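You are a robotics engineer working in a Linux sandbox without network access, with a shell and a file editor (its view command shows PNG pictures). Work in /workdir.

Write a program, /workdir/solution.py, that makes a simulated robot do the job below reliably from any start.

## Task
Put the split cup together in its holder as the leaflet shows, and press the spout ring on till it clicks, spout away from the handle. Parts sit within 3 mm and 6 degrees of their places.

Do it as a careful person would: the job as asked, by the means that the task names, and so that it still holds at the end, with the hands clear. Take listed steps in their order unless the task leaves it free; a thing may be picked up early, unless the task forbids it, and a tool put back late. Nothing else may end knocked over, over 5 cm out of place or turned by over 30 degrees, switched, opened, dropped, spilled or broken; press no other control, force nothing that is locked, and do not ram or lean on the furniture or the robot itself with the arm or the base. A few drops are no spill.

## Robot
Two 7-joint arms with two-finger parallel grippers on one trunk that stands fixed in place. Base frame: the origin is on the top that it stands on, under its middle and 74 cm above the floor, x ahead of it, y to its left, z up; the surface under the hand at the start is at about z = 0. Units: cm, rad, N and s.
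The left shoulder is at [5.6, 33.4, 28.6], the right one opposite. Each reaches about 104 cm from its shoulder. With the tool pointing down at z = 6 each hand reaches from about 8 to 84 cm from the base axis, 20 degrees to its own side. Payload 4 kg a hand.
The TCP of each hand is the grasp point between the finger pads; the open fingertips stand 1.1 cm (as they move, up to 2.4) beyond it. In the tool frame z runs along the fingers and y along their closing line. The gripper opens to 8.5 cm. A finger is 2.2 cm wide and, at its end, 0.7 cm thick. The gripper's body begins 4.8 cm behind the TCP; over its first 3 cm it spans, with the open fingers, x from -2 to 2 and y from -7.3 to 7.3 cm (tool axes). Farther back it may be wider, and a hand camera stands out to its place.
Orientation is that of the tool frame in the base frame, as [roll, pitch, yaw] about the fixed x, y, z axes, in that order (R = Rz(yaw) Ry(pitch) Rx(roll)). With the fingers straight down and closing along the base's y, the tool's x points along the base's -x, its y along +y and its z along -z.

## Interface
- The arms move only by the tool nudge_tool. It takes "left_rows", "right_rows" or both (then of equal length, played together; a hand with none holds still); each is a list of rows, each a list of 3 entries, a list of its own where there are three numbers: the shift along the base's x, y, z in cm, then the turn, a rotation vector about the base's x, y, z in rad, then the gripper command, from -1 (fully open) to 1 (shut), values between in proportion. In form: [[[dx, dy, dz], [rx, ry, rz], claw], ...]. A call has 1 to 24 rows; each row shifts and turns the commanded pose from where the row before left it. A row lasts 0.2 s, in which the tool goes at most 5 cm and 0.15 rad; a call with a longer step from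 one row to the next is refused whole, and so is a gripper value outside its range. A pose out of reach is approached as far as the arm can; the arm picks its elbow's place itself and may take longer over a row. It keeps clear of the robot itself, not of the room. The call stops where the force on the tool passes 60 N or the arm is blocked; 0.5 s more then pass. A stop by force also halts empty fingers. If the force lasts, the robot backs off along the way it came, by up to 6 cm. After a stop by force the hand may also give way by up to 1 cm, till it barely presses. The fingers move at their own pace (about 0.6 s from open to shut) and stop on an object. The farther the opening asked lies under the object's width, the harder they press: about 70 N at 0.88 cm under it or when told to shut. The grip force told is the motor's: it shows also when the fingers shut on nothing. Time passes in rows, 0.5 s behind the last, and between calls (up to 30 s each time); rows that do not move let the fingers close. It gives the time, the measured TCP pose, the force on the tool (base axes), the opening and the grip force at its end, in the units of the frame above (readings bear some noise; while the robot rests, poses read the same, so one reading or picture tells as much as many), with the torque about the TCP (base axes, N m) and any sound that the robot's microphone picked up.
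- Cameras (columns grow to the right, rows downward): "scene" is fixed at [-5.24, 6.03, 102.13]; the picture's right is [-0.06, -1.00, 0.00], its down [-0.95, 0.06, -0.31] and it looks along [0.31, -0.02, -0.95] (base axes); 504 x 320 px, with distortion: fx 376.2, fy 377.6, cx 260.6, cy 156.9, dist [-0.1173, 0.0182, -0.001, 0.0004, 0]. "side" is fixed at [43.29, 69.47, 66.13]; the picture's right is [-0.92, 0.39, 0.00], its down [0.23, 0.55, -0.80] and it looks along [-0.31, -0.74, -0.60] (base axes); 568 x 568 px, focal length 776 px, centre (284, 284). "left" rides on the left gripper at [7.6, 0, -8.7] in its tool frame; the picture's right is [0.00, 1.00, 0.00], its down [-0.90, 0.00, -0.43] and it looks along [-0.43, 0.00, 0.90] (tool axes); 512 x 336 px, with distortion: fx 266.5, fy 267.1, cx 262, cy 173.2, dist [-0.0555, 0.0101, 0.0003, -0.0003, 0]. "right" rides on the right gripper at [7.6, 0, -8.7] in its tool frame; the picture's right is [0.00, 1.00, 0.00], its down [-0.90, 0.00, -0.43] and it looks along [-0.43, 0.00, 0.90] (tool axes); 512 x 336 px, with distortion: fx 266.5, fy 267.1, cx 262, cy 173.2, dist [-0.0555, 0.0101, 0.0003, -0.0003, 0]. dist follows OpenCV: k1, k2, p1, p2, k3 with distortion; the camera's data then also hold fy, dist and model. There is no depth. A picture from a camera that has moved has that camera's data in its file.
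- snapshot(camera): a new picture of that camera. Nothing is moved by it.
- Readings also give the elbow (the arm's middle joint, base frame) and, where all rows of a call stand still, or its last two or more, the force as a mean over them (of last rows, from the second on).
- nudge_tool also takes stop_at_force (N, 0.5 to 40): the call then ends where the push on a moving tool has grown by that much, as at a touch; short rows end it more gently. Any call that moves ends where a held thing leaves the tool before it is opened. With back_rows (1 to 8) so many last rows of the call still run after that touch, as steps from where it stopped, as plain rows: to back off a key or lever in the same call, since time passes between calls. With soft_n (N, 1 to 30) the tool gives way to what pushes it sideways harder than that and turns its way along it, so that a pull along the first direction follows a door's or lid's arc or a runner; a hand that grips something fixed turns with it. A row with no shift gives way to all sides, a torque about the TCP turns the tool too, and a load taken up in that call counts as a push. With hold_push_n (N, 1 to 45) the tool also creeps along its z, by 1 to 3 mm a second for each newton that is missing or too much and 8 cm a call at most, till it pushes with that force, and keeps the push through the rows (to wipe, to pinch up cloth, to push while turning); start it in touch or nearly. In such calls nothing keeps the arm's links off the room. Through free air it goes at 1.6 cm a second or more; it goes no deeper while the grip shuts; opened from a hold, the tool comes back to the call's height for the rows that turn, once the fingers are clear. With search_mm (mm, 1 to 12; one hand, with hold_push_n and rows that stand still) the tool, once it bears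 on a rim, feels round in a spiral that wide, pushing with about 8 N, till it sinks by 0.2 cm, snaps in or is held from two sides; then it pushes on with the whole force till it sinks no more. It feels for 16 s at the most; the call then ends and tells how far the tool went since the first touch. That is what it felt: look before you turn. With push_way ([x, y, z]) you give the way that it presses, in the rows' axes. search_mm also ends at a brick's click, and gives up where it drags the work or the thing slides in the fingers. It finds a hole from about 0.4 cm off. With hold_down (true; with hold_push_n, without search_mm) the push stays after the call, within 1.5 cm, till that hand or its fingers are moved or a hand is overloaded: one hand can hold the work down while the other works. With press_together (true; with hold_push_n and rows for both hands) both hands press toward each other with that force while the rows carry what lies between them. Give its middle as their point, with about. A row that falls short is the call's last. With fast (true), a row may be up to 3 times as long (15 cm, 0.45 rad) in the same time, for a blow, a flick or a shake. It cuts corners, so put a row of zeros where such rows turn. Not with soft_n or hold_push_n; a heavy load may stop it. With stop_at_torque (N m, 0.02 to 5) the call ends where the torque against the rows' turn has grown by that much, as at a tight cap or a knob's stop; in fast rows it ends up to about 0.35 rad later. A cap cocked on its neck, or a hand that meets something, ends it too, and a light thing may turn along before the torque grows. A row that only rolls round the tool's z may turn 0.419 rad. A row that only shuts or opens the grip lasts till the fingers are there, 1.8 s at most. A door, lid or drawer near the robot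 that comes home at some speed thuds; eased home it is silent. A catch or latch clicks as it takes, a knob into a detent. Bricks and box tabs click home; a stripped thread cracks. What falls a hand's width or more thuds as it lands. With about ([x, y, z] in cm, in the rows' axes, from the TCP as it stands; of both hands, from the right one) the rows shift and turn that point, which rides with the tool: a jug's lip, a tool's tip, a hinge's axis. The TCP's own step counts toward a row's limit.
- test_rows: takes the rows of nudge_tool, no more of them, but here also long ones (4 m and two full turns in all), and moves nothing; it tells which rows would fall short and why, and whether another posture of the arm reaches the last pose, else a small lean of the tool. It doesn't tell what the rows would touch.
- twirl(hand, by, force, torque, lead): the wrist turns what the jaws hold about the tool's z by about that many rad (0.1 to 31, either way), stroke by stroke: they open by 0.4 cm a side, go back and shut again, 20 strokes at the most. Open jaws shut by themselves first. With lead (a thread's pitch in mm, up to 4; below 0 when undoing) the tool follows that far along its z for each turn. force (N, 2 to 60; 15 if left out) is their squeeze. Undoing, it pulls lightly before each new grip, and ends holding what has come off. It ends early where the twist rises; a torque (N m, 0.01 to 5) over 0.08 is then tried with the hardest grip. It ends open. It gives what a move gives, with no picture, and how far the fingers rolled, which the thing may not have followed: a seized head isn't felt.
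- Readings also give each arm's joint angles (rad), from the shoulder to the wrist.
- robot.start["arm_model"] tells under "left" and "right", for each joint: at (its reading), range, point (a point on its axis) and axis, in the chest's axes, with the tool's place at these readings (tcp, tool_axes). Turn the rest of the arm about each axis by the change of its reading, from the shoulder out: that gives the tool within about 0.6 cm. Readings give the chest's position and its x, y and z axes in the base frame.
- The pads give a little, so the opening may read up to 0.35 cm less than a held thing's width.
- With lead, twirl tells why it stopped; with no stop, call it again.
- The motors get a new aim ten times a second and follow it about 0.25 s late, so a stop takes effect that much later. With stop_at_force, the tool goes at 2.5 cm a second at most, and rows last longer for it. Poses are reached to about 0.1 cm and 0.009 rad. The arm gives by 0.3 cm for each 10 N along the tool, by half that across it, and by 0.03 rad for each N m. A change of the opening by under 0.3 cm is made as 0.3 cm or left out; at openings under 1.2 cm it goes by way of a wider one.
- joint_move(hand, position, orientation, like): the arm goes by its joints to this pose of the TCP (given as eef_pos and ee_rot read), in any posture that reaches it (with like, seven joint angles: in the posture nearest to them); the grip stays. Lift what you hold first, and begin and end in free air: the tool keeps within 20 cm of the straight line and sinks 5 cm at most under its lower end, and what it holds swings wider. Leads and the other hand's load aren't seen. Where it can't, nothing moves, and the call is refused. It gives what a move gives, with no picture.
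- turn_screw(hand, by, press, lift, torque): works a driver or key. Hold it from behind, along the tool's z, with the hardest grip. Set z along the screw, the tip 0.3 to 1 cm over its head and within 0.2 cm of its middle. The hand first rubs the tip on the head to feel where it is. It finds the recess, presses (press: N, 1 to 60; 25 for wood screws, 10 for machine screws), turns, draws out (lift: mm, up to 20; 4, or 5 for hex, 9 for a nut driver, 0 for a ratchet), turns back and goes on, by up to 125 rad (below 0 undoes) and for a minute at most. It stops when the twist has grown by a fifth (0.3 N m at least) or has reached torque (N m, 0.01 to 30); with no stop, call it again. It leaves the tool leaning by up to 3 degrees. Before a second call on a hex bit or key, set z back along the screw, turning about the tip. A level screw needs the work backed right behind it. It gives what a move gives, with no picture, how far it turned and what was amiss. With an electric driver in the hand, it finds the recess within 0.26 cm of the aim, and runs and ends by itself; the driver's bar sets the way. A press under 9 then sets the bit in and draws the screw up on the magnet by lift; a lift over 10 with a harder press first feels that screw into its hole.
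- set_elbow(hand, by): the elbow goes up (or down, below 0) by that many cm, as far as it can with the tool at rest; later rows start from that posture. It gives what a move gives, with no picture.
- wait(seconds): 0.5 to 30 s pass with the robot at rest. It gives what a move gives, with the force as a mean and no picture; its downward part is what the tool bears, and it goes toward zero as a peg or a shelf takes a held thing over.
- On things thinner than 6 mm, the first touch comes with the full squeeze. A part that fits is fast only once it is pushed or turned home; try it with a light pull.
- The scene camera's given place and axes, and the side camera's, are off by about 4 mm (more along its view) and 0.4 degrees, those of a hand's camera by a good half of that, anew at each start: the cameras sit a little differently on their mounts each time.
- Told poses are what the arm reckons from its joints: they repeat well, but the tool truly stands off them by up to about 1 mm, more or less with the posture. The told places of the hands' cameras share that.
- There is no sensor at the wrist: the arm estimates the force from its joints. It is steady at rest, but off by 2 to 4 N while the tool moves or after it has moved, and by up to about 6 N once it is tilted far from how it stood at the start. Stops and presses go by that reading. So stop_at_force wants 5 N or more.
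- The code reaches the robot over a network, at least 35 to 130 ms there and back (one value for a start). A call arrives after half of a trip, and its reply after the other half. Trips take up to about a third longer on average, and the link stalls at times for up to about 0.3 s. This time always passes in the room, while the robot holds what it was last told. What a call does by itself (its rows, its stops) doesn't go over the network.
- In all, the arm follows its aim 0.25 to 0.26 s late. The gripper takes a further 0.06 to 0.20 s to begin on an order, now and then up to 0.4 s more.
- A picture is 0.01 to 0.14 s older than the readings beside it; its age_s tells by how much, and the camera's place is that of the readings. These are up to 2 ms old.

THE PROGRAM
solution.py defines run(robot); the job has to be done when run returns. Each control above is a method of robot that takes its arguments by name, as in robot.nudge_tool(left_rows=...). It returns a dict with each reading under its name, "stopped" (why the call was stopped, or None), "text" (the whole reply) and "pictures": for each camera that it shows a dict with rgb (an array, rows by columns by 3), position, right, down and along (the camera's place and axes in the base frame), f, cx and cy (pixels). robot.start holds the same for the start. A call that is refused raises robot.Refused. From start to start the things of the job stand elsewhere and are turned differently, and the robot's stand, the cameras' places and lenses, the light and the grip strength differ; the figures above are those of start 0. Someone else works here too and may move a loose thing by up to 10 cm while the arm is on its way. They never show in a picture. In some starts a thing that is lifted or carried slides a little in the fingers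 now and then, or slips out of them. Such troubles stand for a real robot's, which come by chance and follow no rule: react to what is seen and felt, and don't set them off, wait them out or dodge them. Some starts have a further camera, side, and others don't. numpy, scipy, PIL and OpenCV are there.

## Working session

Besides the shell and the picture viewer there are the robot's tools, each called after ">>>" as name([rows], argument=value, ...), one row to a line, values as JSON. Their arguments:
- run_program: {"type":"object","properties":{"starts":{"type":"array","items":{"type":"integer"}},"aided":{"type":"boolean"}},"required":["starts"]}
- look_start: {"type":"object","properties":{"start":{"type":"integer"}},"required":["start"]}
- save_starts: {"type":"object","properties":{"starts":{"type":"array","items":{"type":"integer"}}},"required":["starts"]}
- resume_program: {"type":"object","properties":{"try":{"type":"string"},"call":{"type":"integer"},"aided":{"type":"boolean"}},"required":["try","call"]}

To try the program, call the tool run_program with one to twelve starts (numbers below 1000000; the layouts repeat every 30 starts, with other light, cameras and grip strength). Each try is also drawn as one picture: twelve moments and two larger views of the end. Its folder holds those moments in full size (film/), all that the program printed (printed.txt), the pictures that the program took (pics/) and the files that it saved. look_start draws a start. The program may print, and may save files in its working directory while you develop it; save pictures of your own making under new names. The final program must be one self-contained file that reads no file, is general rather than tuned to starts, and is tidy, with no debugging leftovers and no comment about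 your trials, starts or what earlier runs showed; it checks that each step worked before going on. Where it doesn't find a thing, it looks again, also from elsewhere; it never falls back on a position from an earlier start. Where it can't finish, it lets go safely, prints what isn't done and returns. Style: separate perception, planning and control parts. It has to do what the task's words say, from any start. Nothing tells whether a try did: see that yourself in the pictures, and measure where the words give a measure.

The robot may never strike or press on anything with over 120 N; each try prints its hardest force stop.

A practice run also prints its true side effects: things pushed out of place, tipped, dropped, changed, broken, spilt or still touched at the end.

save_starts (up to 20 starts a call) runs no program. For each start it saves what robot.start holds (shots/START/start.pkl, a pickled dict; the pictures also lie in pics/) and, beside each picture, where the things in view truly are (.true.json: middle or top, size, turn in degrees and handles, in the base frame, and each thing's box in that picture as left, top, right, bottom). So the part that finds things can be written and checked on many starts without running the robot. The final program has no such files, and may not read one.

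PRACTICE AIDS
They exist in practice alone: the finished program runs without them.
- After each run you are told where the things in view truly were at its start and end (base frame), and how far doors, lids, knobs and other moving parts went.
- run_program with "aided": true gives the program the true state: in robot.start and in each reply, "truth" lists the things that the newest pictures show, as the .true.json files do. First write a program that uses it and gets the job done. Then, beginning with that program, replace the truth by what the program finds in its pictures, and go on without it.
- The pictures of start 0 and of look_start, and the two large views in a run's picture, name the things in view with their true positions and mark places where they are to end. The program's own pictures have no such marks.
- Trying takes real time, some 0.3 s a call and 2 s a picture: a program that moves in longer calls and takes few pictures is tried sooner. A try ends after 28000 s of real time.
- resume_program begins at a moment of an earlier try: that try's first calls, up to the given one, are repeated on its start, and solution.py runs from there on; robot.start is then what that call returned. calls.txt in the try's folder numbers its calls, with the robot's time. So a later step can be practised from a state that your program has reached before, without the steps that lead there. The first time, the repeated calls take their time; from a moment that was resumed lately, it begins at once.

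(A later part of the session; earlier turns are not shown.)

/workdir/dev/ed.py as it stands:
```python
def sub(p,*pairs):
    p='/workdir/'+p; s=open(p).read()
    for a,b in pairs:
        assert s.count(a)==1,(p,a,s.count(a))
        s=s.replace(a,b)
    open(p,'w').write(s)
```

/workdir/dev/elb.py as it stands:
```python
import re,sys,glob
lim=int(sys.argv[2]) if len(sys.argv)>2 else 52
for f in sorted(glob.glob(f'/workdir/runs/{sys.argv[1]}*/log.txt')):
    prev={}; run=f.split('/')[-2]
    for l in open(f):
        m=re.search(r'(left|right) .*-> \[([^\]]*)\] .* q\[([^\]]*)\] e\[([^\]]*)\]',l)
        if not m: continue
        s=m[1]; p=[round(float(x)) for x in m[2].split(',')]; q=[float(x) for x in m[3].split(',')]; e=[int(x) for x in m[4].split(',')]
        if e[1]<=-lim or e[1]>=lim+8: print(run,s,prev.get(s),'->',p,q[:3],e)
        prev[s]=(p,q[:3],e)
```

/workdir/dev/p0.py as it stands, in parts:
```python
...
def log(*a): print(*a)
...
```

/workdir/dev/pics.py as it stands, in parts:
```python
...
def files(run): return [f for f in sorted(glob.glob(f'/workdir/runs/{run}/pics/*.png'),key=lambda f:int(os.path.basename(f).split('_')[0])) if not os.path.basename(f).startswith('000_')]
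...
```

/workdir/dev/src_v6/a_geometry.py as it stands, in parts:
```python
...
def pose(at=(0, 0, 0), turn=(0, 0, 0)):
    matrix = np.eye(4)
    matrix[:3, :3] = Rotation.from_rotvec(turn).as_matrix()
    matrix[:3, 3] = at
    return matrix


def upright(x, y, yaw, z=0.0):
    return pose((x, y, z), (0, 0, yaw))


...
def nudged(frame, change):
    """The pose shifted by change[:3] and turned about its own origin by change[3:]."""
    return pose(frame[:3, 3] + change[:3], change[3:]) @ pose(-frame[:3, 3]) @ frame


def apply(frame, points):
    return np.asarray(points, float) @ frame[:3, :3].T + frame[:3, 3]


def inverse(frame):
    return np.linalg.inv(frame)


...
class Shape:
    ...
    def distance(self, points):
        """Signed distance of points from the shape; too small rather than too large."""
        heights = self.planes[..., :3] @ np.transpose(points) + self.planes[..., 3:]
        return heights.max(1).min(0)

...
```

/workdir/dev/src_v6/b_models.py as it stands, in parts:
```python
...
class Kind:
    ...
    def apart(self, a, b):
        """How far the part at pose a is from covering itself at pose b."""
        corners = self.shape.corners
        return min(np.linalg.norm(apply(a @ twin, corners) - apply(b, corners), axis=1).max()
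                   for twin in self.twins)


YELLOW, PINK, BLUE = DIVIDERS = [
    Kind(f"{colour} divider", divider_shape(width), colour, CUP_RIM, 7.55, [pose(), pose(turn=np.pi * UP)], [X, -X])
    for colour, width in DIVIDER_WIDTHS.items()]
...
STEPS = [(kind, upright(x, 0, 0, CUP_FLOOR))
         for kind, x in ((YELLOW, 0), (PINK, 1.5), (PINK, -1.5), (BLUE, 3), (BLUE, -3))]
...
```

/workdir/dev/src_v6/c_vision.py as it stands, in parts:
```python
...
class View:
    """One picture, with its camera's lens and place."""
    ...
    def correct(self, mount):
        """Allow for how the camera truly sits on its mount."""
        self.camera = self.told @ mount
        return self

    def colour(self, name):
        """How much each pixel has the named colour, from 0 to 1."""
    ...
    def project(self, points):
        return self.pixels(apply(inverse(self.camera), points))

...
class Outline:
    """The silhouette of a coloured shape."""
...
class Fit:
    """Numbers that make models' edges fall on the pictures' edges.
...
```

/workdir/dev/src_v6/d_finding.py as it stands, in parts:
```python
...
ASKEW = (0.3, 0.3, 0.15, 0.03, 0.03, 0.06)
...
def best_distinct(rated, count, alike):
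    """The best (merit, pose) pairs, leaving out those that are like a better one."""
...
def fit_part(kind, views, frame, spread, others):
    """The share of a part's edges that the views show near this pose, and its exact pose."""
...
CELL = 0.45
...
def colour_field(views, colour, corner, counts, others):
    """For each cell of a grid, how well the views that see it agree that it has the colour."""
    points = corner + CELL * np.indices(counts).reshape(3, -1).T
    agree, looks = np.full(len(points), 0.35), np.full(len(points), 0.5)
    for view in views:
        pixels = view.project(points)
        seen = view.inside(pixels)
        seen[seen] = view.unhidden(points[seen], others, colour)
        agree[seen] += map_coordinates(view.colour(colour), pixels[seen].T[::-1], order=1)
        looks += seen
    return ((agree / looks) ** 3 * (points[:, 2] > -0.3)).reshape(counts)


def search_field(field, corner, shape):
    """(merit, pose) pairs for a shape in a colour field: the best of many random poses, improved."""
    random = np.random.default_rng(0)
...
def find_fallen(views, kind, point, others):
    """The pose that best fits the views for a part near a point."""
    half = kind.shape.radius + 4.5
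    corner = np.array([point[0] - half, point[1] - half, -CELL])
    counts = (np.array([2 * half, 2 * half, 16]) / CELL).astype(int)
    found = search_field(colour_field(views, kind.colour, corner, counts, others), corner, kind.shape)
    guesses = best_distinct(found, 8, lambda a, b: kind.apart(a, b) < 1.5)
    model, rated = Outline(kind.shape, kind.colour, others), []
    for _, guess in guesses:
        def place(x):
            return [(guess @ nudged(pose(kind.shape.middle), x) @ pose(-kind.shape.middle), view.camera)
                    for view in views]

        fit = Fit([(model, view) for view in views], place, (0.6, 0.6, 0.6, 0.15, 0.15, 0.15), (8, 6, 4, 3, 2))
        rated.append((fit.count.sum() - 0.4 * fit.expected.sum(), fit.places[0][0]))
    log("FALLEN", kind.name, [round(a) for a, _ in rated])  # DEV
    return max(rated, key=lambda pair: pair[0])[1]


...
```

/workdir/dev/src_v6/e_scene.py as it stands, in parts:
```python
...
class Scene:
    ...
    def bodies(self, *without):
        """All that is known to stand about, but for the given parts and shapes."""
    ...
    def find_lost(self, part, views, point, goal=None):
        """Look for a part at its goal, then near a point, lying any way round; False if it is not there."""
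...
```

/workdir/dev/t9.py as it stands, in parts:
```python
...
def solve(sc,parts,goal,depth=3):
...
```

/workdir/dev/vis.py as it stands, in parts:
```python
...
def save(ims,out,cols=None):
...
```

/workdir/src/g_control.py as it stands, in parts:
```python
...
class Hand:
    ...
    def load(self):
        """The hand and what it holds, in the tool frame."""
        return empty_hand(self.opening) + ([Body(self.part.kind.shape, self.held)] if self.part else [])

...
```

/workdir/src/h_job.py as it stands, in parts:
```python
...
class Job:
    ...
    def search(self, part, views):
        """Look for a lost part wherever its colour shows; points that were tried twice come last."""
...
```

View /workdir/v/a.png

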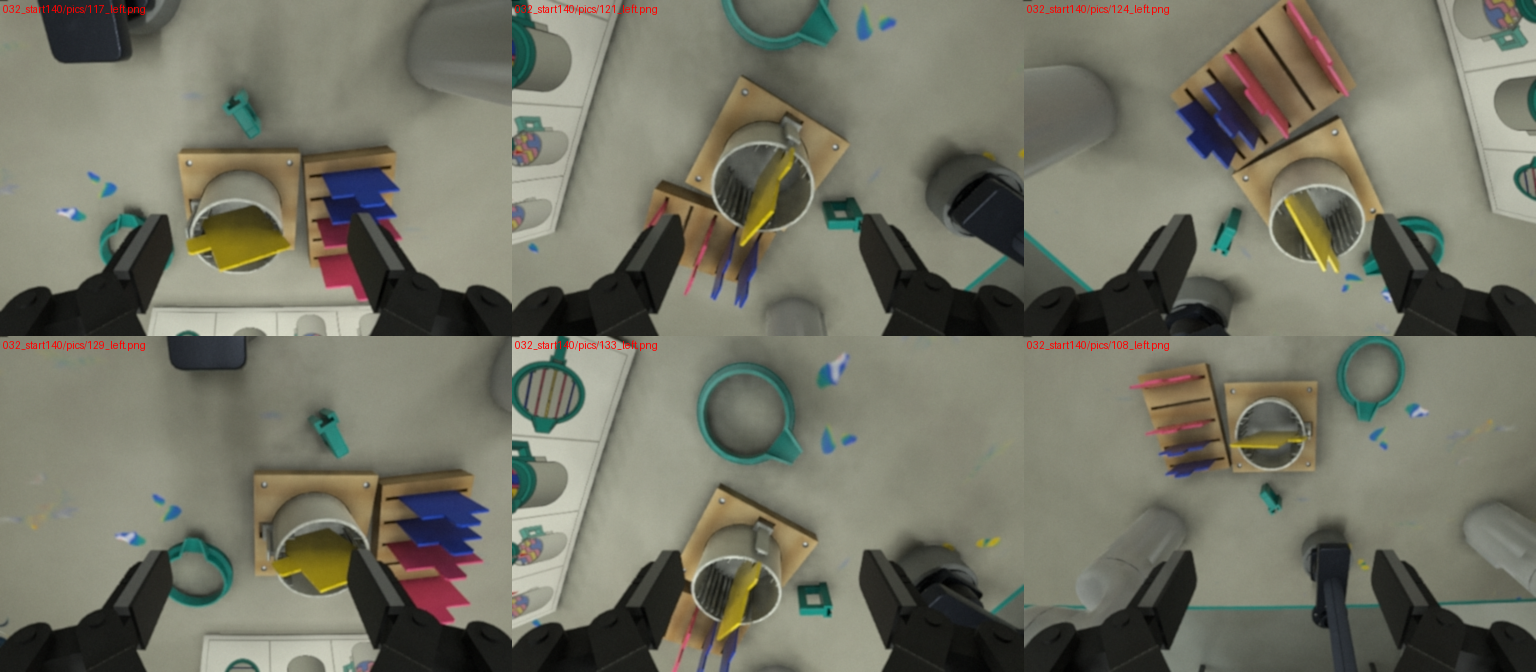

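```bash
cd /workdir/dev; cat p0.py; cat > rp.py <<'E'
# replay helper: views of a dev run
from p0 import *
import re, json, glob, os
from PIL import Image
def views_of(run):
    d=f'/workdir/runs/{run}'; files=sorted((f for f in glob.glob(d+'/pics/*.png') if not os.path.basename(f).startswith('000')),key=lambda f:int(os.path.basename(f).split('_')[0]))
    tool={}; w={'left':8.5,'right':8.5}; mount={}; out=[]; k=0; cup=None
    for l in open(d+'/log.txt'):
        m=re.search(r'(left|right) .*-> \[([^\]]*)\] \[([^\]]*)\]',l)
        if m:
            tool[m[1]]=pose(eval(m[2]),Rotation.from_euler('xyz',eval(m[3])).as_rotvec())
            x=re.search(r' w([0-9.]+) ',l)
            if x: w[m[1]]=float(x[1])
        m=re.match(r'CAL (\w+) \[([^\]]*)\] \[([^\]]*)\]',l)
        if m:
            c,v=(np.array(m[i].split(),float) for i in (2,3)); mount[m[1]]=pose(v[:3],np.radians(v[3:])); cup=pose(c[:3],np.radians(c[3:]))
        m=re.search(r"snapshot \{'camera': '(\w+)'\} pic (\d+)",l)
        if m and k<len(files):
            s=m[1]; out.append((int(m[2]),s,files[k],tool.get(s),w.get(s),mount.get(s,np.eye(4)))); k+=1
    def get(n):
        _,s,f,t,o,mt=out[n-1]; p=json.load(open(f[:-3]+'json')); p['rgb']=np.array(Image.open(f).convert('RGB')); assert s in f,(s,f)
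        return View(p,t,o).correct(mt)
    return get,cup
E
cat > t22.py <<'E'
from rp import *
import p0
get,cup=views_of('032_start140'); sc=Scene(); sc.cup=cup; sc.rack=upright(26.3,24.0,np.radians(7))
views=[get(n) for n in (19,20,21,14,15,16,17)]
p0.log=print
kind=YELLOW; point=np.array([25,10,1.]); others=sc.bodies(sc.parts[0])
half = kind.shape.radius + 4.5
corner = np.array([point[0] - half, point[1] - half, -CELL]); counts = (np.array([2 * half, 2 * half, 16]) / CELL).astype(int)
field=colour_field(views, kind.colour, corner, counts, others)
found=search_field(field,corner,kind.shape)
for m,f in best_distinct(found,8,lambda a,b:kind.apart(a,b)<1.5): print(round(m,2),apply(f,kind.shape.middle).round(1),f[:3,0].round(2),f[:3,2].round(2))
ims=[np.dstack([cv2.resize((field.max(a)*255).astype(np.uint8).T[::-1],None,fx=6,fy=6,interpolation=0)]*3) for a in (0,1,2)]
Image.fromarray(np.hstack([np.pad(i,((0,320-len(i)),(0,4),(0,0))) for i in ims])).save('../v/a.png')
E
python3 t22.py
```

```text
import sys, glob, time; sys.path.insert(0,'/workdir/dev')
for f in sorted(glob.glob('/workdir/src/[a-f]_*.py')): exec(compile(open(f).read(),f,'exec'))
import vis, truth_ as TR
def log(*a): print(*a)
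def vec(T): return np.concatenate([T[:3, 3], np.degrees(Rotation.from_matrix(T[:3, :3]).as_rotvec())]).round(2)
np.set_printoptions(precision=3,suppress=True,linewidth=170)
CAMERA_AT=np.array([7.6,0,-8.7]); CAMERA_PITCH=0.445
def yaw_of(f): return np.arctan2(f[1,0],f[0,0])
CAM=pose(CAMERA_AT); CAM[:3,:3]=np.array([[0,1,0],[-np.cos(CAMERA_PITCH),0,-np.sin(CAMERA_PITCH)],[-np.sin(CAMERA_PITCH),0,np.cos(CAMERA_PITCH)]]).T
def lv(path,opening=8.5,mount=None):
    p=vis.load(path)
    if 'scene' in path or 'side' in path: return View(p)
    v=View(p,View(p).told@inverse(CAM),opening)
    return v if mount is None else v.correct(mount)
def draw(fit,k=3,views=None,crop=True,gain=1):
    out={}
    for m,pl in zip(fit.matches,fit.places):
        v=m.view
        if id(v) not in out: out[id(v)]=[cv2.resize(np.clip(v.image*gain,0,255).astype(np.uint8),None,fx=k,fy=k,interpolation=cv2.INTER_CUBIC),[]]
        im=out[id(v)][0]; e=m.errors(*pl)
        for t,n,ee in zip(m.targets,m.normals,e):
            a=(t+0.5)*k-0.5; b=(t+n*ee+0.5)*k-0.5
            cv2.line(im,tuple(np.round(a).astype(int)),tuple(np.round(b).astype(int)),(0,255,0) if abs(ee)<0.5 else (255,255,0) if abs(ee)<1 else (255,0,0),1)
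            out[id(v)][1].append(a)
    ims=[]
    for im,p in out.values():
        if crop and len(p):
            p=np.array(p); lo=np.maximum(p.min(0)-10*k,0).astype(int); hi=(p.max(0)+10*k).astype(int); im=im[lo[1]:hi[1],lo[0]:hi[0]]
        ims.append(im)
    return ims
0.27 [28.   7.3  0.2] [ 0.01 -0.01 -1.  ] [ 0.06  1.   -0.01]
0.27 [27.9  7.5  0.2] [ 0.  0. -1.] [-1.    0.05 -0.  ]
0.27 [28.   7.7  0.2] [-0.01 -0.   -1.  ] [ 0.83 -0.55 -0.01]
0.27 [27.7 12.6  0.2] [ 0.01  0.04 -1.  ] [-1.    0.01 -0.01]
0.27 [28.6 12.6  0.2] [ 0.   -0.03 -1.  ] [ 0.94  0.33 -0.01]
0.27 [28.   6.9  0.2] [-0.02  0.01 -1.  ] [ 0.34 -0.94 -0.01]
0.27 [21.9 10.9  0.2] [ 0.01  0.02 -1.  ] [-0.86  0.51 -0.  ]
0.27 [27.9  7.3  0.2] [-0.03 -0.01 -1.  ] [ 0.54 -0.84 -0.01]
```

View /workdir/v/a.png

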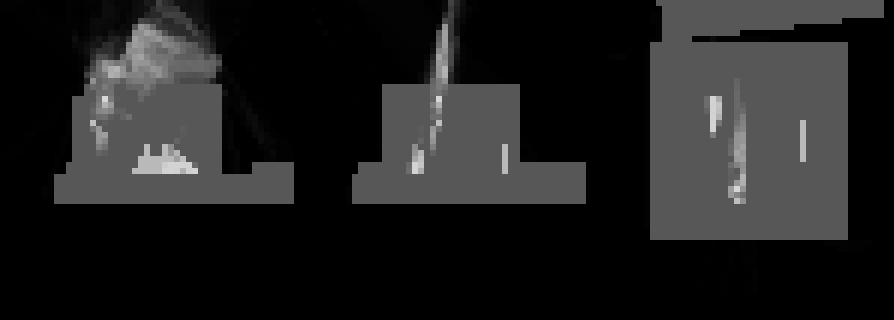

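```bash
cd /workdir; grep -n "def distance" -A14 src/a_geometry.py; cat > /tmp/p3.py <<'E'
from ed import sub
sub('src/d_finding.py',
('''        looks += seen
    return ((agree / looks) ** 3 * (points[:, 2] > -0.3)).reshape(counts)
''','''        looks += seen
    for body in others:
        unseen = np.flatnonzero((looks < 1) & (agree > 0))
        agree[unseen] *= body.shape.distance(apply(inverse(body.frame), points[unseen])) > 0
    return ((agree / looks) ** 3 * (points[:, 2] > -0.3)).reshape(counts)
'''))
E
PYTHONPATH=dev python3 /tmp/p3.py; cd dev; cat >> t22.py <<'E'
for sel in ((19,20,21,14,15,16,17),(22,23,24,14,15,16,17),(25,26,27,14,15,16,17),(19,20,21)):
    views=[get(n) for n in sel]; t=time.time()
    print(sc.find_lost(sc.parts[0],views,point,cup@STEPS[0][1]),time.time()-t)
    print(apply(sc.parts[0].where,kind.shape.middle) if sc.parts[0].where is not None else None); 
from t9 import solve
print(solve(sc,[sc.parts[0]],cup@STEPS[0][1]))
E
python3 t22.py
```

```text
136:    def distance(self, points):
137-        """Signed distance of points from the shape; too small rather than too large."""
138-        heights = self.planes[..., :3] @ np.transpose(points) + self.planes[..., 3:]
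139-        return heights.max(1).min(0)
140-
141-    def nearest(self, points, limit):
142-        """The least distance of the points from the shape, up to the limit."""
143-        near = points[np.all((points > self.low - limit) & (points < self.high + limit), 1)]
144-        return min(limit, self.distance(near).min()) if len(near) else limit
145-
146-    def first_hit(self, eye, points, margin=0.0):
147-        """Where rays from the eye through the points enter the shape (1 is at the point)."""
148-        rays, hits = points - eye, np.full(len(points), np.inf)
149-        miss = np.linalg.norm(np.cross(unit(rays), self.middle - eye), axis=1)
150-        near = np.flatnonzero(miss < self.radius + 2 * margin + 0.01)
0.28 [23.9 10.8  8.6] [ 0.97  0.11 -0.22] [0.11 0.62 0.78]
0.28 [24.  10.2  8.5] [ 0.97  0.09 -0.2 ] [0.14 0.47 0.87]
0.27 [23.9 10.5  8.2] [ 0.97  0.08 -0.22] [0.08 0.78 0.63]
0.27 [24.3  9.9  9.8] [ 0.98  0.06 -0.18] [0.16 0.23 0.96]
0.27 [23.7 10.8  7.3] [ 0.97  0.1  -0.22] [-0.17  0.93 -0.33]
0.27 [24.  10.   8.1] [-0.98 -0.09  0.17] [ 0.18 -0.04  0.98]
0.27 [24.2  8.4  8.5] [-0.98 -0.11  0.19] [ 0.12 -0.99  0.08]
0.27 [24.   9.5  8.4] [-0.98 -0.1   0.2 ] [ 0.19 -0.85  0.5 ]
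ATGOAL 0.03 [-0.06  0.    0.   -0.   -0.04 -1.04]
FALLEN yellow divider [-128, -133, -123, -59, -104, -92, -128, -55]
FOUND yellow divider 0.3 [ 23.14  13.75   6.31  23.   -94.09 146.36] askew
False 5.988602638244629
None
ATGOAL 0.03 [-0.07  0.    0.   -0.   -0.05 -1.06]
FALLEN yellow divider [-110, -117, -145, -88, -35, -116, -78, -98]
FOUND yellow divider 0.35 [  23.45   13.45    5.88  -14.54   93.13 -152.79] askew
False 5.899596452713013
None
ATGOAL 0.03 [-0.06  0.    0.   -0.   -0.04 -1.04]
FALLEN yellow divider [-105, -117, -98, -144, -53, -125, -99, -54]
FOUND yellow divider 0.33 [ 23.79  13.73   6.56  12.27 -99.88 148.79] askew
False 6.388758897781372
None
ATGOAL 0.0 [ 0. -0.  0.  0.  0. -0.]
FALLEN yellow divider [-31, -34, -56, -72, -35, -33, -58, -61]
FOUND yellow divider 0.3 [  23.07   13.76    6.64   24.2  -102.6   138.89] askew
False 3.5471367835998535
NoneTraceback (most recent call last):
  File "/workdir/dev/t22.py", line 19, in <module>
    print(solve(sc,[sc.parts[0]],cup@STEPS[0][1]))
          ~~~~~^^^^^^^^^^^^^^^^^^^^^^^^^^^^^^^^^^
  File "/workdir/dev/t9.py", line 16, in solve
    p=next(clear_plans([q for part in parts for q in direct_plans(part,goal)],sc.bodies()),None)
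                                                     ~~~~~~~~~~~~^^^^^^^^^^^
  File "/workdir/src/f_planning.py", line 317, in direct_plans
    cost = grip.cost + effort(side, part.where @ grip.tool)
                                    ~~~~~~~~~~~^~~~~~~~~~~
ValueError: matmul: Input operand 0 does not have enough dimensions (has 0, gufunc core with signature (n?,k),(k,m?)->(n?,m?) requires 1)
```

```bash
cd /workdir/dev; cat > t23.py <<'E'
from rp import *
get,cup=views_of('032_start140'); sc=Scene(); sc.cup=cup; sc.rack=upright(26.3,24.0,np.radians(7))
views=[get(n) for n in (19,20,21,14,15,16,17)]
kind=YELLOW; point=np.array([25,10,1.]); others=sc.bodies(sc.parts[0])
fr=find_fallen(views,kind,point,others); m,fr=fit_part(kind,views,fr,ASKEW,others); print(m,apply(fr,kind.shape.middle),fr[:3,:3])
a=[];b=[]
for v in views:
    im=np.clip(v.image,0,255).astype(np.uint8); c=tuple(v.project(np.array([24.7,9.4,8.2])))
    cm=np.dstack([(v.colour('yellow')*255).astype(np.uint8)]*3)
    im=cv2.resize(cv2.getRectSubPix(im,(130,130),c),None,fx=2,fy=2); cm=cv2.resize(cv2.getRectSubPix(cm,(130,130),c),None,fx=2,fy=2)
    for q in v.project(apply(fr,kind.shape.points)): cv2.circle(im,tuple(((q-c+64.5)*2).round().astype(int)),0,(0,255,0),1)
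    a.append(im); b.append(cm)
Image.fromarray(np.vstack([np.hstack(a),np.hstack(b)])).save('../v/a.png')
E
python3 t23.py
```

```text
FALLEN yellow divider [-128, -133, -123, -59, -104, -92, -128, -55]
0.2968980797636632 [23.974  9.458  8.176] [[-0.963 -0.206  0.176]
 [-0.075 -0.423 -0.903]
 [ 0.26  -0.883  0.392]]
```

View /workdir/v/a.png

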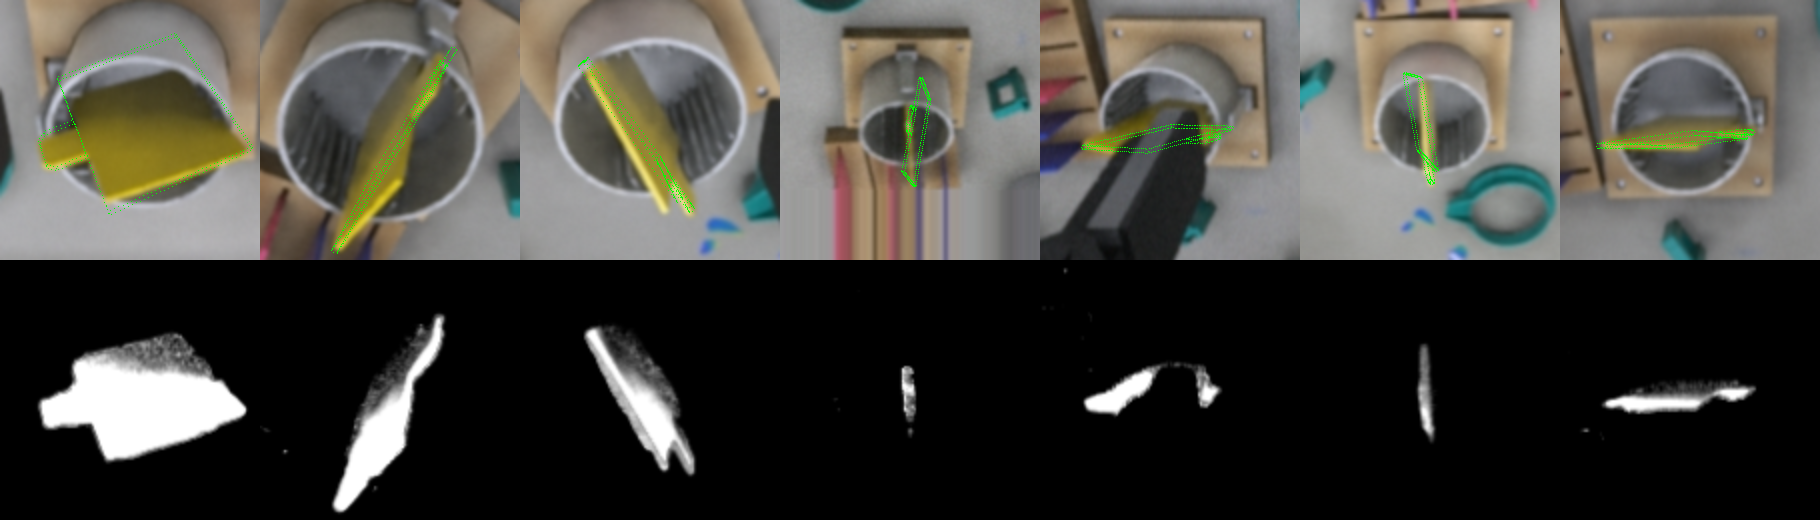

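```bash
cd /workdir/dev; cat > t24.py <<'E'
from rp import *
get,cup=views_of('032_start140'); sc=Scene(); sc.cup=cup; sc.rack=upright(26.3,24.0,np.radians(7))
kind=YELLOW; point=np.array([25,10,1.]); others=sc.bodies(sc.parts[0]); model=Outline(kind.shape,kind.colour,others)
for sel in ((19,20,21,14,15,16,17),(22,23,24,14,15,16,17),(19,20,21)):
    views=[get(n) for n in sel]
    fr=find_fallen(views,kind,point,others); r=np.random.default_rng(0); best=(-1e9,fr)
    for k in range(14):
        guess=best[1]
        def place(x): return [(guess @ nudged(pose(kind.shape.middle), x) @ pose(-kind.shape.middle), view.camera) for view in views]
        sp=np.array((0.6, 0.6, 0.6, 0.15, 0.15, 0.15)); t=time.time()
        fit = Fit([(model, view) for view in views], place, sp, (8, 6, 4, 3, 2), start=sp*r.normal(size=6)*0.8)
        s=fit.count.sum() - 0.4 * fit.expected.sum(); f=fit.places[0][0]
        print(round(s),fit.support.round(2),apply(f,kind.shape.middle).round(1),f[:3,0].round(2),round(time.time()-t,1))
        if s>best[0]: best=(s,f)
E
python3 t24.py
```

```text
FALLEN yellow divider [-128, -133, -123, -59, -104, -92, -128, -55]
-67 [0.39 0.31 0.1  0.21 0.   0.31 0.43] [24.   9.5  8.2] [-0.96 -0.08  0.26] 0.4
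-86 [0.47 0.23 0.11 0.06 0.1  0.28 0.46] [23.9  9.3  7.9] [-0.96 -0.08  0.25] 0.4
-81 [0.39 0.26 0.08 0.22 0.44 0.15 0.48] [24.1  9.4  7.9] [-0.95 -0.1   0.28] 0.4
-60 [0.41 0.3  0.11 0.22 0.11 0.31 0.44] [24.   9.4  8.2] [-0.96 -0.07  0.26] 0.4
-66 [0.42 0.3  0.11 0.21 0.   0.29 0.43] [24.   9.4  8.2] [-0.96 -0.08  0.26] 0.4
-46 [0.51 0.34 0.18 0.06 0.   0.44 0.4 ] [24.2  9.5  8.2] [-0.99 -0.07  0.12] 0.4
86 [0.61 0.61 0.51 0.26 0.2  0.41 0.56] [24.6  9.4  8.2] [-1.   -0.06 -0.02] 0.4
96 [0.62 0.64 0.56 0.26 0.14 0.4  0.55] [24.6  9.4  8.2] [-1.   -0.06 -0.02] 0.4
96 [0.63 0.64 0.55 0.26 0.14 0.4  0.55] [24.6  9.4  8.2] [-1.   -0.06 -0.02] 0.4
96 [0.62 0.64 0.56 0.26 0.14 0.4  0.55] [24.6  9.4  8.2] [-1.   -0.06 -0.02] 0.4
96 [0.63 0.64 0.55 0.26 0.14 0.4  0.55] [24.6  9.4  8.2] [-1.   -0.06 -0.02] 0.4
94 [0.62 0.64 0.55 0.26 0.14 0.4  0.55] [24.6  9.4  8.2] [-1.   -0.06 -0.02] 0.4
96 [0.62 0.64 0.56 0.26 0.14 0.4  0.55] [24.6  9.4  8.2] [-1.   -0.06 -0.02] 0.4
97 [0.6  0.64 0.55 0.3  0.13 0.41 0.56] [24.6  9.4  8.2] [-1.   -0.06 -0.02] 0.4
FALLEN yellow divider [-110, -117, -145, -88, -35, -116, -78, -98]
-35 [0.6  0.39 0.22 0.03 0.   0.24 0.51] [24.1  9.3  8. ] [-0.99 -0.1   0.14] 0.4
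-34 [0.59 0.35 0.33 0.03 0.   0.2  0.47] [24.   9.2  8. ] [-0.98 -0.1   0.15] 0.4
-70 [0.54 0.12 0.28 0.27 0.17 0.13 0.29] [24.2  9.1  7.5] [-0.97 -0.06  0.22] 0.4
-36 [0.58 0.33 0.37 0.06 0.   0.18 0.44] [24.   9.2  8. ] [-0.98 -0.1   0.16] 0.4
-39 [0.58 0.35 0.35 0.03 0.   0.18 0.43] [24.   9.2  8. ] [-0.98 -0.1   0.15] 0.4
112 [0.64 0.82 0.49 0.31 0.29 0.43 0.58] [24.6  9.4  8.1] [-1.   -0.07 -0.03] 0.4
114 [0.64 0.83 0.49 0.31 0.36 0.43 0.58] [24.6  9.4  8.1] [-1.   -0.07 -0.03] 0.4
114 [0.64 0.83 0.49 0.31 0.36 0.43 0.58] [24.6  9.4  8.1] [-1.   -0.07 -0.03] 0.4
114 [0.64 0.83 0.49 0.32 0.36 0.43 0.58] [24.6  9.4  8.1] [-1.   -0.07 -0.03] 0.4
114 [0.64 0.83 0.49 0.31 0.36 0.43 0.58] [24.6  9.4  8.1] [-1.   -0.07 -0.03] 0.4
113 [0.64 0.83 0.49 0.31 0.29 0.43 0.58] [24.6  9.4  8.1] [-1.   -0.07 -0.03] 0.4
112 [0.64 0.82 0.48 0.31 0.36 0.43 0.58] [24.6  9.4  8.1] [-1.   -0.07 -0.03] 0.4
113 [0.64 0.83 0.49 0.31 0.29 0.43 0.58] [24.6  9.4  8.1] [-1.   -0.07 -0.03] 0.4
-4 [0.67 0.55 0.4  0.01 0.09 0.24 0.43] [24.3  9.3  8. ] [-0.99 -0.08  0.07] 0.4
FALLEN yellow divider [-31, -34, -56, -72, -35, -33, -58, -61]
-39 [0.47 0.22 0.18] [23.8  9.3  8. ] [-0.96 -0.1   0.28] 0.2
-38 [0.48 0.22 0.18] [23.8  9.3  8. ] [-0.96 -0.1   0.28] 0.2
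-33 [0.33 0.36 0.19] [24.3  9.6  7.6] [-0.92 -0.21  0.34] 0.2
-38 [0.32 0.32 0.21] [24.   9.5  8. ] [-0.94 -0.12  0.31] 0.2
-24 [0.45 0.37 0.14] [23.9  9.7  7.6] [-0.94 -0.12  0.31] 0.2
-40 [0.28 0.36 0.19] [24.2  9.3  7.8] [-0.91 -0.18  0.37] 0.2
-38 [0.36 0.3  0.19] [24.   9.4  8. ] [-0.94 -0.12  0.31] 0.2
-25 [0.14 0.37 0.45] [23.6  9.8  7.9] [-0.99  0.03  0.16] 0.2
-49 [0.45 0.23 0.1 ] [23.8  9.4  8.2] [-0.98 -0.12  0.19] 0.2
-47 [0.31 0.37 0.07] [24.1  9.4  7.8] [-0.91 -0.18  0.37] 0.2
-32 [0.44 0.31 0.18] [24.   9.3  8.1] [-0.94 -0.12  0.31] 0.2
-7 [0.4  0.37 0.39] [23.7  9.1  8.4] [-0.99  0.02  0.17] 0.2
-45 [0.36 0.3  0.11] [24.   8.8  8.2] [-0.97 -0.07  0.22] 0.2
-34 [0.43 0.24 0.24] [23.7  9.2  7.8] [-0.93 -0.02  0.36] 0.2
```

```bash
cd /workdir; cat > /tmp/p4.py <<'E'
from ed import sub
sub('src/d_finding.py',
('''    model, rated = Outline(kind.shape, kind.colour, others), []
    for _, guess in guesses:
        def place(x):
            return [(guess @ nudged(pose(kind.shape.middle), x) @ pose(-kind.shape.middle), view.camera)
                    for view in views]

        fit = Fit([(model, view) for view in views], place, (0.6, 0.6, 0.6, 0.15, 0.15, 0.15), (8, 6, 4, 3, 2))
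        rated.append((fit.count.sum() - 0.4 * fit.expected.sum(), fit.places[0][0]))
    log("FALLEN", kind.name, [round(a) for a, _ in rated])  # DEV
    return max(rated, key=lambda pair: pair[0])[1]
''','''    items = [(Outline(kind.shape, kind.colour, others), view) for view in views]
    spread = np.repeat([0.6, 0.15], 3)

    def refined(guess, start=None):
        def place(x):
            return [(guess @ nudged(pose(kind.shape.middle), x) @ pose(-kind.shape.middle), view.camera)
                    for view in views]

        return Fit(items, place, spread, (8, 6, 4, 3, 2), start)

    def merit(fit):
        return fit.count.sum() - 0.4 * fit.expected.sum()

    best = max((refined(guess) for _, guess in guesses), key=merit)
    first = merit(best)  # DEV
    for start in spread * np.random.default_rng(0).normal(size=(20, 6)):
        if best.count.sum() < 0.65 * best.expected.sum():
            best = max(best, refined(best.places[0][0], start), key=merit)
    log("FALLEN", kind.name, [round(first), round(merit(best))])  # DEV
    return best.places[0][0]
'''),
('''    """The pose that best fits the views for a part near a point."""''','''    """The pose that best fits the views for a part near a point; a poor fit is shaken and fitted anew."""'''))
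E
PYTHONPATH=dev python3 /tmp/p4.py; cd dev; python3 t22.py | tail -22; cp fallen.pkl fallen_old.pkl; timeout 500 python3 t16.py 2>&1 | cut -c1-200
```

```text
0.27 [24.   9.5  8.4] [-0.98 -0.1   0.2 ] [ 0.19 -0.85  0.5 ]
ATGOAL 0.03 [-0.06  0.    0.   -0.   -0.04 -1.04]
FALLEN yellow divider [-55, 102]
FOUND yellow divider 0.52 [  24.4    13.76    6.4    -1.51   97.83 -146.57] askew
True 13.57438850402832
[24.644  9.381  8.224]
ATGOAL 0.03 [-0.07  0.    0.   -0.   -0.05 -1.06]
FALLEN yellow divider [-35, 115]
FOUND yellow divider 0.55 [  24.38   13.69    6.11   -1.37   95.53 -147.61] askew
True 13.40463662147522
[24.625  9.37   8.062]
ATGOAL 0.03 [-0.06  0.    0.   -0.   -0.04 -1.04]
FALLEN yellow divider [-53, 97]
FOUND yellow divider 0.52 [  24.41   13.75    6.49   -2.03   98.49 -146.59] askew
True 15.2569100856781
[24.659  9.36   8.288]
ATGOAL 0.0 [ 0. -0.  0.  0.  0. -0.]
FALLEN yellow divider [-31, 90]
FOUND yellow divider 0.62 [  24.43   13.73    6.41   -1.23   97.92 -146.47] askew
True 8.841418981552124
[24.663  9.351  8.231]
['Sl9.4/t0.8,0.8/w7.5f[44  0  0]', 'l4.4/t0.8,0.8/w2.4f']
0 014_start44/drop0.pkl yellow divider [22.3 -0.9  1.1] 99 3 tr [0.9] | 0.80 err [-0.1 -0.  -0.2] tilt 100 [501, 501] 0.1 8.8
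1 014_start44/drop1.pkl pink divider [40.   7.1  1.5] 105 3 tr [1.4] | 0.83 err [-0.  -0.1 -0.1] tilt 105 [427, 427] 0.0 7.3
2 014_start44/drop5.pkl handle [46.6 -9.3  1. ] 90 3 tr [0.4] | 0.76 err [-0.  -0.1 -0.2] tilt 90 [516, 516] 0.1 7.0
3 014_start46/drop0.pkl yellow divider [33.9  8.6  0.2] 90 3 tr [1.4, 42.9] | 0.75 err [ 0.1 -0.  -0.3] tilt 95 [416, 416] 0.0 7.7
4 014_start46/drop4.pkl blue divider [18.5  9.6  0.2] 90 3 tr [1.3] | 0.79 err [ 0.1  0.  -0.1] tilt 91 [376, 376] 0.0 7.1
5 014_start46/drop5.pkl handle [ 17.7 -23.5   1. ] 90 3 tr [0.3] | 0.71 err [ 0.1 -0.  -0. ] tilt 86 [697, 697] 0.1 7.9
6 014_start46/drop6.pkl spout ring [ 24.1 -20.3   1.2] 0 3 tr [1.9] | 0.68 err [-0.  -0.  -0.1] tilt 0 [505, 505] 0.0 14.4
7 014_start47/drop0.pkl yellow divider [24.   5.8  1.3] 93 3 tr [0.8, 34.2] | 0.82 err [-0.2 -0.1 -0.2] tilt 90 [386, 386] 0.0 6.7
8 014_start47/drop1.pkl pink divider [34.7 16.2  0.2] 90 3 tr [0.5] | 0.82 err [-0.   0.1 -0.3] tilt 86 [493, 493] 0.0 6.0
9 014_start47/drop5.pkl handle [ 15.2 -38.2   2.2] 90 0 tr [0.2] | 0.72 err [ 0.1 -0.2 -0.1] tilt 175 [132, 132] 0.1 3.9
10 014_start48/drop1.pkl pink divider [41.4 21.6  0.2] 90 3 tr [1.9, 69.4] | 0.72 err [-0.  -0.1 -0.2] tilt 92 [337, 337] 0.0 6.0
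11 014_start48/drop5.pkl handle [ 30.  -12.9   1. ] 90 3 tr [0.3] | 0.62 err [ 0.  0. -0.] tilt 91 [490, 483] 0.1 18.5
12 014_start49/drop2.pkl pink divider [ 7.3 20.6  0.2] 90 3 tr [0.6] | 0.87 err [ 0.  -0.1 -0.1] tilt 88 [523, 523] 0.0 6.4
13 014_start49/drop3.pkl blue divider [38.9  7.9  1.4] 90 3 tr [0.8] | 0.69 err [ 0.1 -0.1  0.1] tilt 90 [278, 278] 0.0 6.3
14 014_start49/drop5.pkl handle [14.2 11.4  1. ] 90 3 tr [0.3] | 0.64 err [ 0.1 -0.1 -0. ] tilt 91 [490, 425] 0.1 16.7
15 014_start50/drop2.pkl pink divider [24.7 10.4 10.3] 51 3 tr [1.6, 10.5, 5.9, 55.3] | 0.84 err [ 0. -0.  0.] tilt 50 [372, 372] 0.0 7.4
16 014_start50/drop4.pkl blue divider [23.5 20.8  5.5] 67 3 tr [4.2] | 0.80 err [ 0.1 -0.   0.2] tilt 68 [232, 232] 0.0 6.1
17 014_start50/drop5.pkl handle [13.5 19.8  2.2] 90 3 tr [0.3, 29.5, 37.8] | 0.71 err [ 0.1 -0.  -0. ] tilt 90 [445, 445] 0.1 7.1
18 014_start50/drop6.pkl spout ring [33.6 -7.   1.2] 0 3 tr [0.3, 33.8] | 0.74 err [0.  0.1 0.1] tilt 1 [610, 610] 0.1 12.6
19 014_start51/drop3.pkl blue divider [ 6.7 59.2  0.2] 90 3 tr [2.9] | 0.84 err [-0.   0.1 -0. ] tilt 90 [182, 182] 0.0 5.1
20 014_start51/drop5.pkl handle [22.8 -1.8  1. ] 90 3 tr [0.2] | 0.71 err [-0.   0.1  0.1] tilt 95 [706, 706] 0.1 7.2
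21 014_start52/drop1.pkl pink divider [29.1 12.   1.9] 76 3 tr [0.2] | 0.76 err [-0.1 -0.1  0. ] tilt 77 [286, 286] 0.0 6.5
22 014_start52/drop4.pkl blue divider [27.6 21.6  2.8] 90 3 tr [0.7] | 0.74 err [-0.1  0.1 -0.2] tilt 90 [231, 231] 0.0 5.8
23 014_start52/drop5.pkl handle [45.3 -2.3  1. ] 90 3 tr [0.2] | 0.64 err [ 0.   0.  -0.1] tilt 92 [342, 342] 0.1 15.7
24 014_start53/drop2.pkl pink divider [24.1  4.3  8.3] 69 3 tr [22.9, 3.7, 10.5, 5.2] | 0.52 err [-0.1  0.2 -0. ] tilt 67 [103, 69] 0.0 15.0
25 014_start53/drop3.pkl blue divider [30.6 16.8  2.7] 85 3 tr [0.2] | 0.74 err [-0.1  0.1 -0.1] tilt 86 [285, 285] 0.0 5.9
26 014_start53/drop5.pkl handle [ 24.1 -10.9   1. ] 90 3 tr [0.2] | 0.68 err [ 0.  -0.  -0.2] tilt 90 [612, 612] 0.1 7.3
```

```bash
cd /workdir; python3 dev/elb.py 027 50 | cut -c1-170; python3 dev/elb.py 025 50 | cut -c1-170; python3 dev/elb.py 032 53 | cut -c1-170; grep -n "def gap_between" -A5 src/a_geometry.py
```

```text
027_start122 right ([13, 2, 14], [0.3, 0.8, -1.2], [35, -24, 58]) -> [36, -30, 8] [-1.0, 0.7, -1.0] [21, -57, 60]
027_start122 right ([36, -30, 8], [-1.0, 0.7, -1.0], [21, -57, 60]) -> [36, -30, 5] [-0.9, 0.8, -0.9] [23, -57, 59]
027_start122 right ([36, -30, 5], [-0.9, 0.8, -0.9], [23, -57, 59]) -> [36, -30, 5] [-0.9, 0.8, -0.9] [23, -57, 59]
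027_start122 right ([36, -30, 5], [-0.9, 0.8, -0.9], [23, -57, 59]) -> [36, -30, 5] [-0.9, 0.8, -0.9] [23, -57, 59]
027_start122 right ([36, -30, 5], [-0.9, 0.8, -0.9], [23, -57, 59]) -> [36, -32, 11] [-1.1, 0.7, -1.1] [17, -57, 61]
025_start99 right ([43, -17, 22], [0.0, 0.4, -0.5], [21, -33, 68]) -> [50, -35, 9] [-0.8, 1.0, -0.3] [31, -57, 53]
025_start99 right ([50, -35, 9], [-0.8, 1.0, -0.3], [31, -57, 53]) -> [50, -30, 5] [-0.7, 1.0, -0.4] [33, -56, 50]
025_start99 right ([50, -30, 5], [-0.7, 1.0, -0.4], [33, -56, 50]) -> [50, -28, 3] [-0.7, 1.1, -0.4] [35, -56, 49]
025_start99 right ([50, -28, 3], [-0.7, 1.1, -0.4], [35, -56, 49]) -> [50, -27, 2] [-0.6, 1.1, -0.4] [35, -56, 49]
025_start99 right ([50, -27, 2], [-0.6, 1.1, -0.4], [35, -56, 49]) -> [50, -27, 2] [-0.6, 1.1, -0.4] [35, -56, 49]
025_start99 right ([50, -27, 2], [-0.6, 1.1, -0.4], [35, -56, 49]) -> [50, -27, 2] [-0.6, 1.1, -0.4] [35, -56, 49]
025_start99 right ([50, -27, 2], [-0.6, 1.1, -0.4], [35, -56, 49]) -> [50, -27, 12] [-0.7, 0.9, -0.4] [31, -53, 56]
032_start143 right ([39, -39, 11], [-1.0, 0.5, -0.2], [17, -52, 65]) -> [42, -36, 6] [-1.3, 1.0, -0.9] [14, -67, 52]
032_start143 right ([42, -36, 6], [-1.3, 1.0, -0.9], [14, -67, 52]) -> [43, -36, 4] [-1.3, 1.1, -1.0] [15, -68, 49]
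032_start143 right ([43, -36, 4], [-1.3, 1.1, -1.0], [15, -68, 49]) -> [43, -36, 14] [-1.3, 0.6, -0.9] [12, -54, 64]
032_start143 right ([43, -36, 14], [-1.3, 0.6, -0.9], [12, -54, 64]) -> [43, -36, 14] [-1.3, 0.6, -0.9] [12, -55, 64]
032_start143 right ([38, -40, 13], [-1.0, 0.5, -0.0], [17, -51, 65]) -> [38, -40, 10] [-1.0, 0.6, -0.1] [19, -54, 63]
032_start143 right ([38, -40, 10], [-1.0, 0.6, -0.1], [19, -54, 63]) -> [38, -40, 10] [-1.0, 0.6, -0.1] [19, -54, 63]
032_start143 right ([38, -40, 10], [-1.0, 0.6, -0.1], [19, -54, 63]) -> [42, -36, 5] [-0.9, 0.8, -0.1] [25, -56, 58]
032_start143 right ([42, -36, 5], [-0.9, 0.8, -0.1], [25, -56, 58]) -> [43, -35, 3] [-0.8, 0.9, -0.2] [28, -57, 55]
032_start143 right ([43, -35, 3], [-0.8, 0.9, -0.2], [28, -57, 55]) -> [44, -35, 3] [-0.8, 0.9, -0.2] [28, -56, 56]
032_start143 right ([44, -35, 3], [-0.8, 0.9, -0.2], [28, -56, 56]) -> [44, -34, 2] [-0.8, 0.9, -0.2] [29, -56, 55]
032_start143 right ([44, -34, 2], [-0.8, 0.9, -0.2], [29, -56, 55]) -> [44, -34, 2] [-0.8, 0.9, -0.2] [29, -56, 55]
032_start143 right ([44, -34, 2], [-0.8, 0.9, -0.2], [29, -56, 55]) -> [44, -34, 7] [-0.8, 0.7, -0.2] [26, -54, 60]
032_start143 right ([39, -39, 14], [-1.1, 0.4, -0.3], [13, -48, 67]) -> [39, -39, 11] [-1.2, 0.6, -0.4] [14, -54, 64]
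032_start143 right ([39, -39, 11], [-1.0, 0.5, -0.3], [16, -52, 65]) -> [42, -36, 6] [-1.3, 1.0, -1.0] [13, -68, 51]
032_start143 right ([42, -36, 6], [-1.3, 1.0, -1.0], [13, -68, 51]) -> [42, -37, 5] [-1.3, 1.0, -1.0] [13, -68, 50]
032_start143 right ([42, -37, 5], [-1.3, 1.0, -1.0], [13, -68, 50]) -> [42, -37, 15] [-1.3, 0.5, -0.9] [10, -53, 65]
032_start143 right ([42, -37, 15], [-1.3, 0.5, -0.9], [10, -53, 65]) -> [42, -37, 15] [-1.3, 0.5, -0.9] [10, -53, 65]
032_start143 right ([38, -40, 10], [-0.9, 0.6, 0.1], [22, -52, 63]) -> [41, -37, 5] [-0.7, 0.8, 0.1] [28, -54, 58]
032_start143 right ([41, -37, 5], [-0.7, 0.8, 0.1], [28, -54, 58]) -> [43, -35, 3] [-0.7, 0.9, 0.0] [31, -53, 56]
032_start143 right ([43, -35, 3], [-0.7, 0.9, 0.0], [31, -53, 56]) -> [43, -35, 3] [-0.7, 0.9, 0.0] [31, -53, 56]
032_start143 right ([43, -35, 3], [-0.7, 0.9, 0.0], [31, -53, 56]) -> [44, -34, 2] [-0.6, 0.9, 0.0] [32, -53, 55]
032_start143 right ([44, -34, 2], [-0.6, 0.9, 0.0], [32, -53, 55]) -> [44, -34, 2] [-0.6, 0.9, 0.0] [32, -53, 55]
77:def gap_between(a, b):
78-    """Distance and angle between two poses."""
79-    return np.linalg.norm(a[:3, 3] - b[:3, 3]), np.linalg.norm(turn_between(a, b))
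80-
81-
82-def box(xs, ys, zs, bevel=0.0):
```

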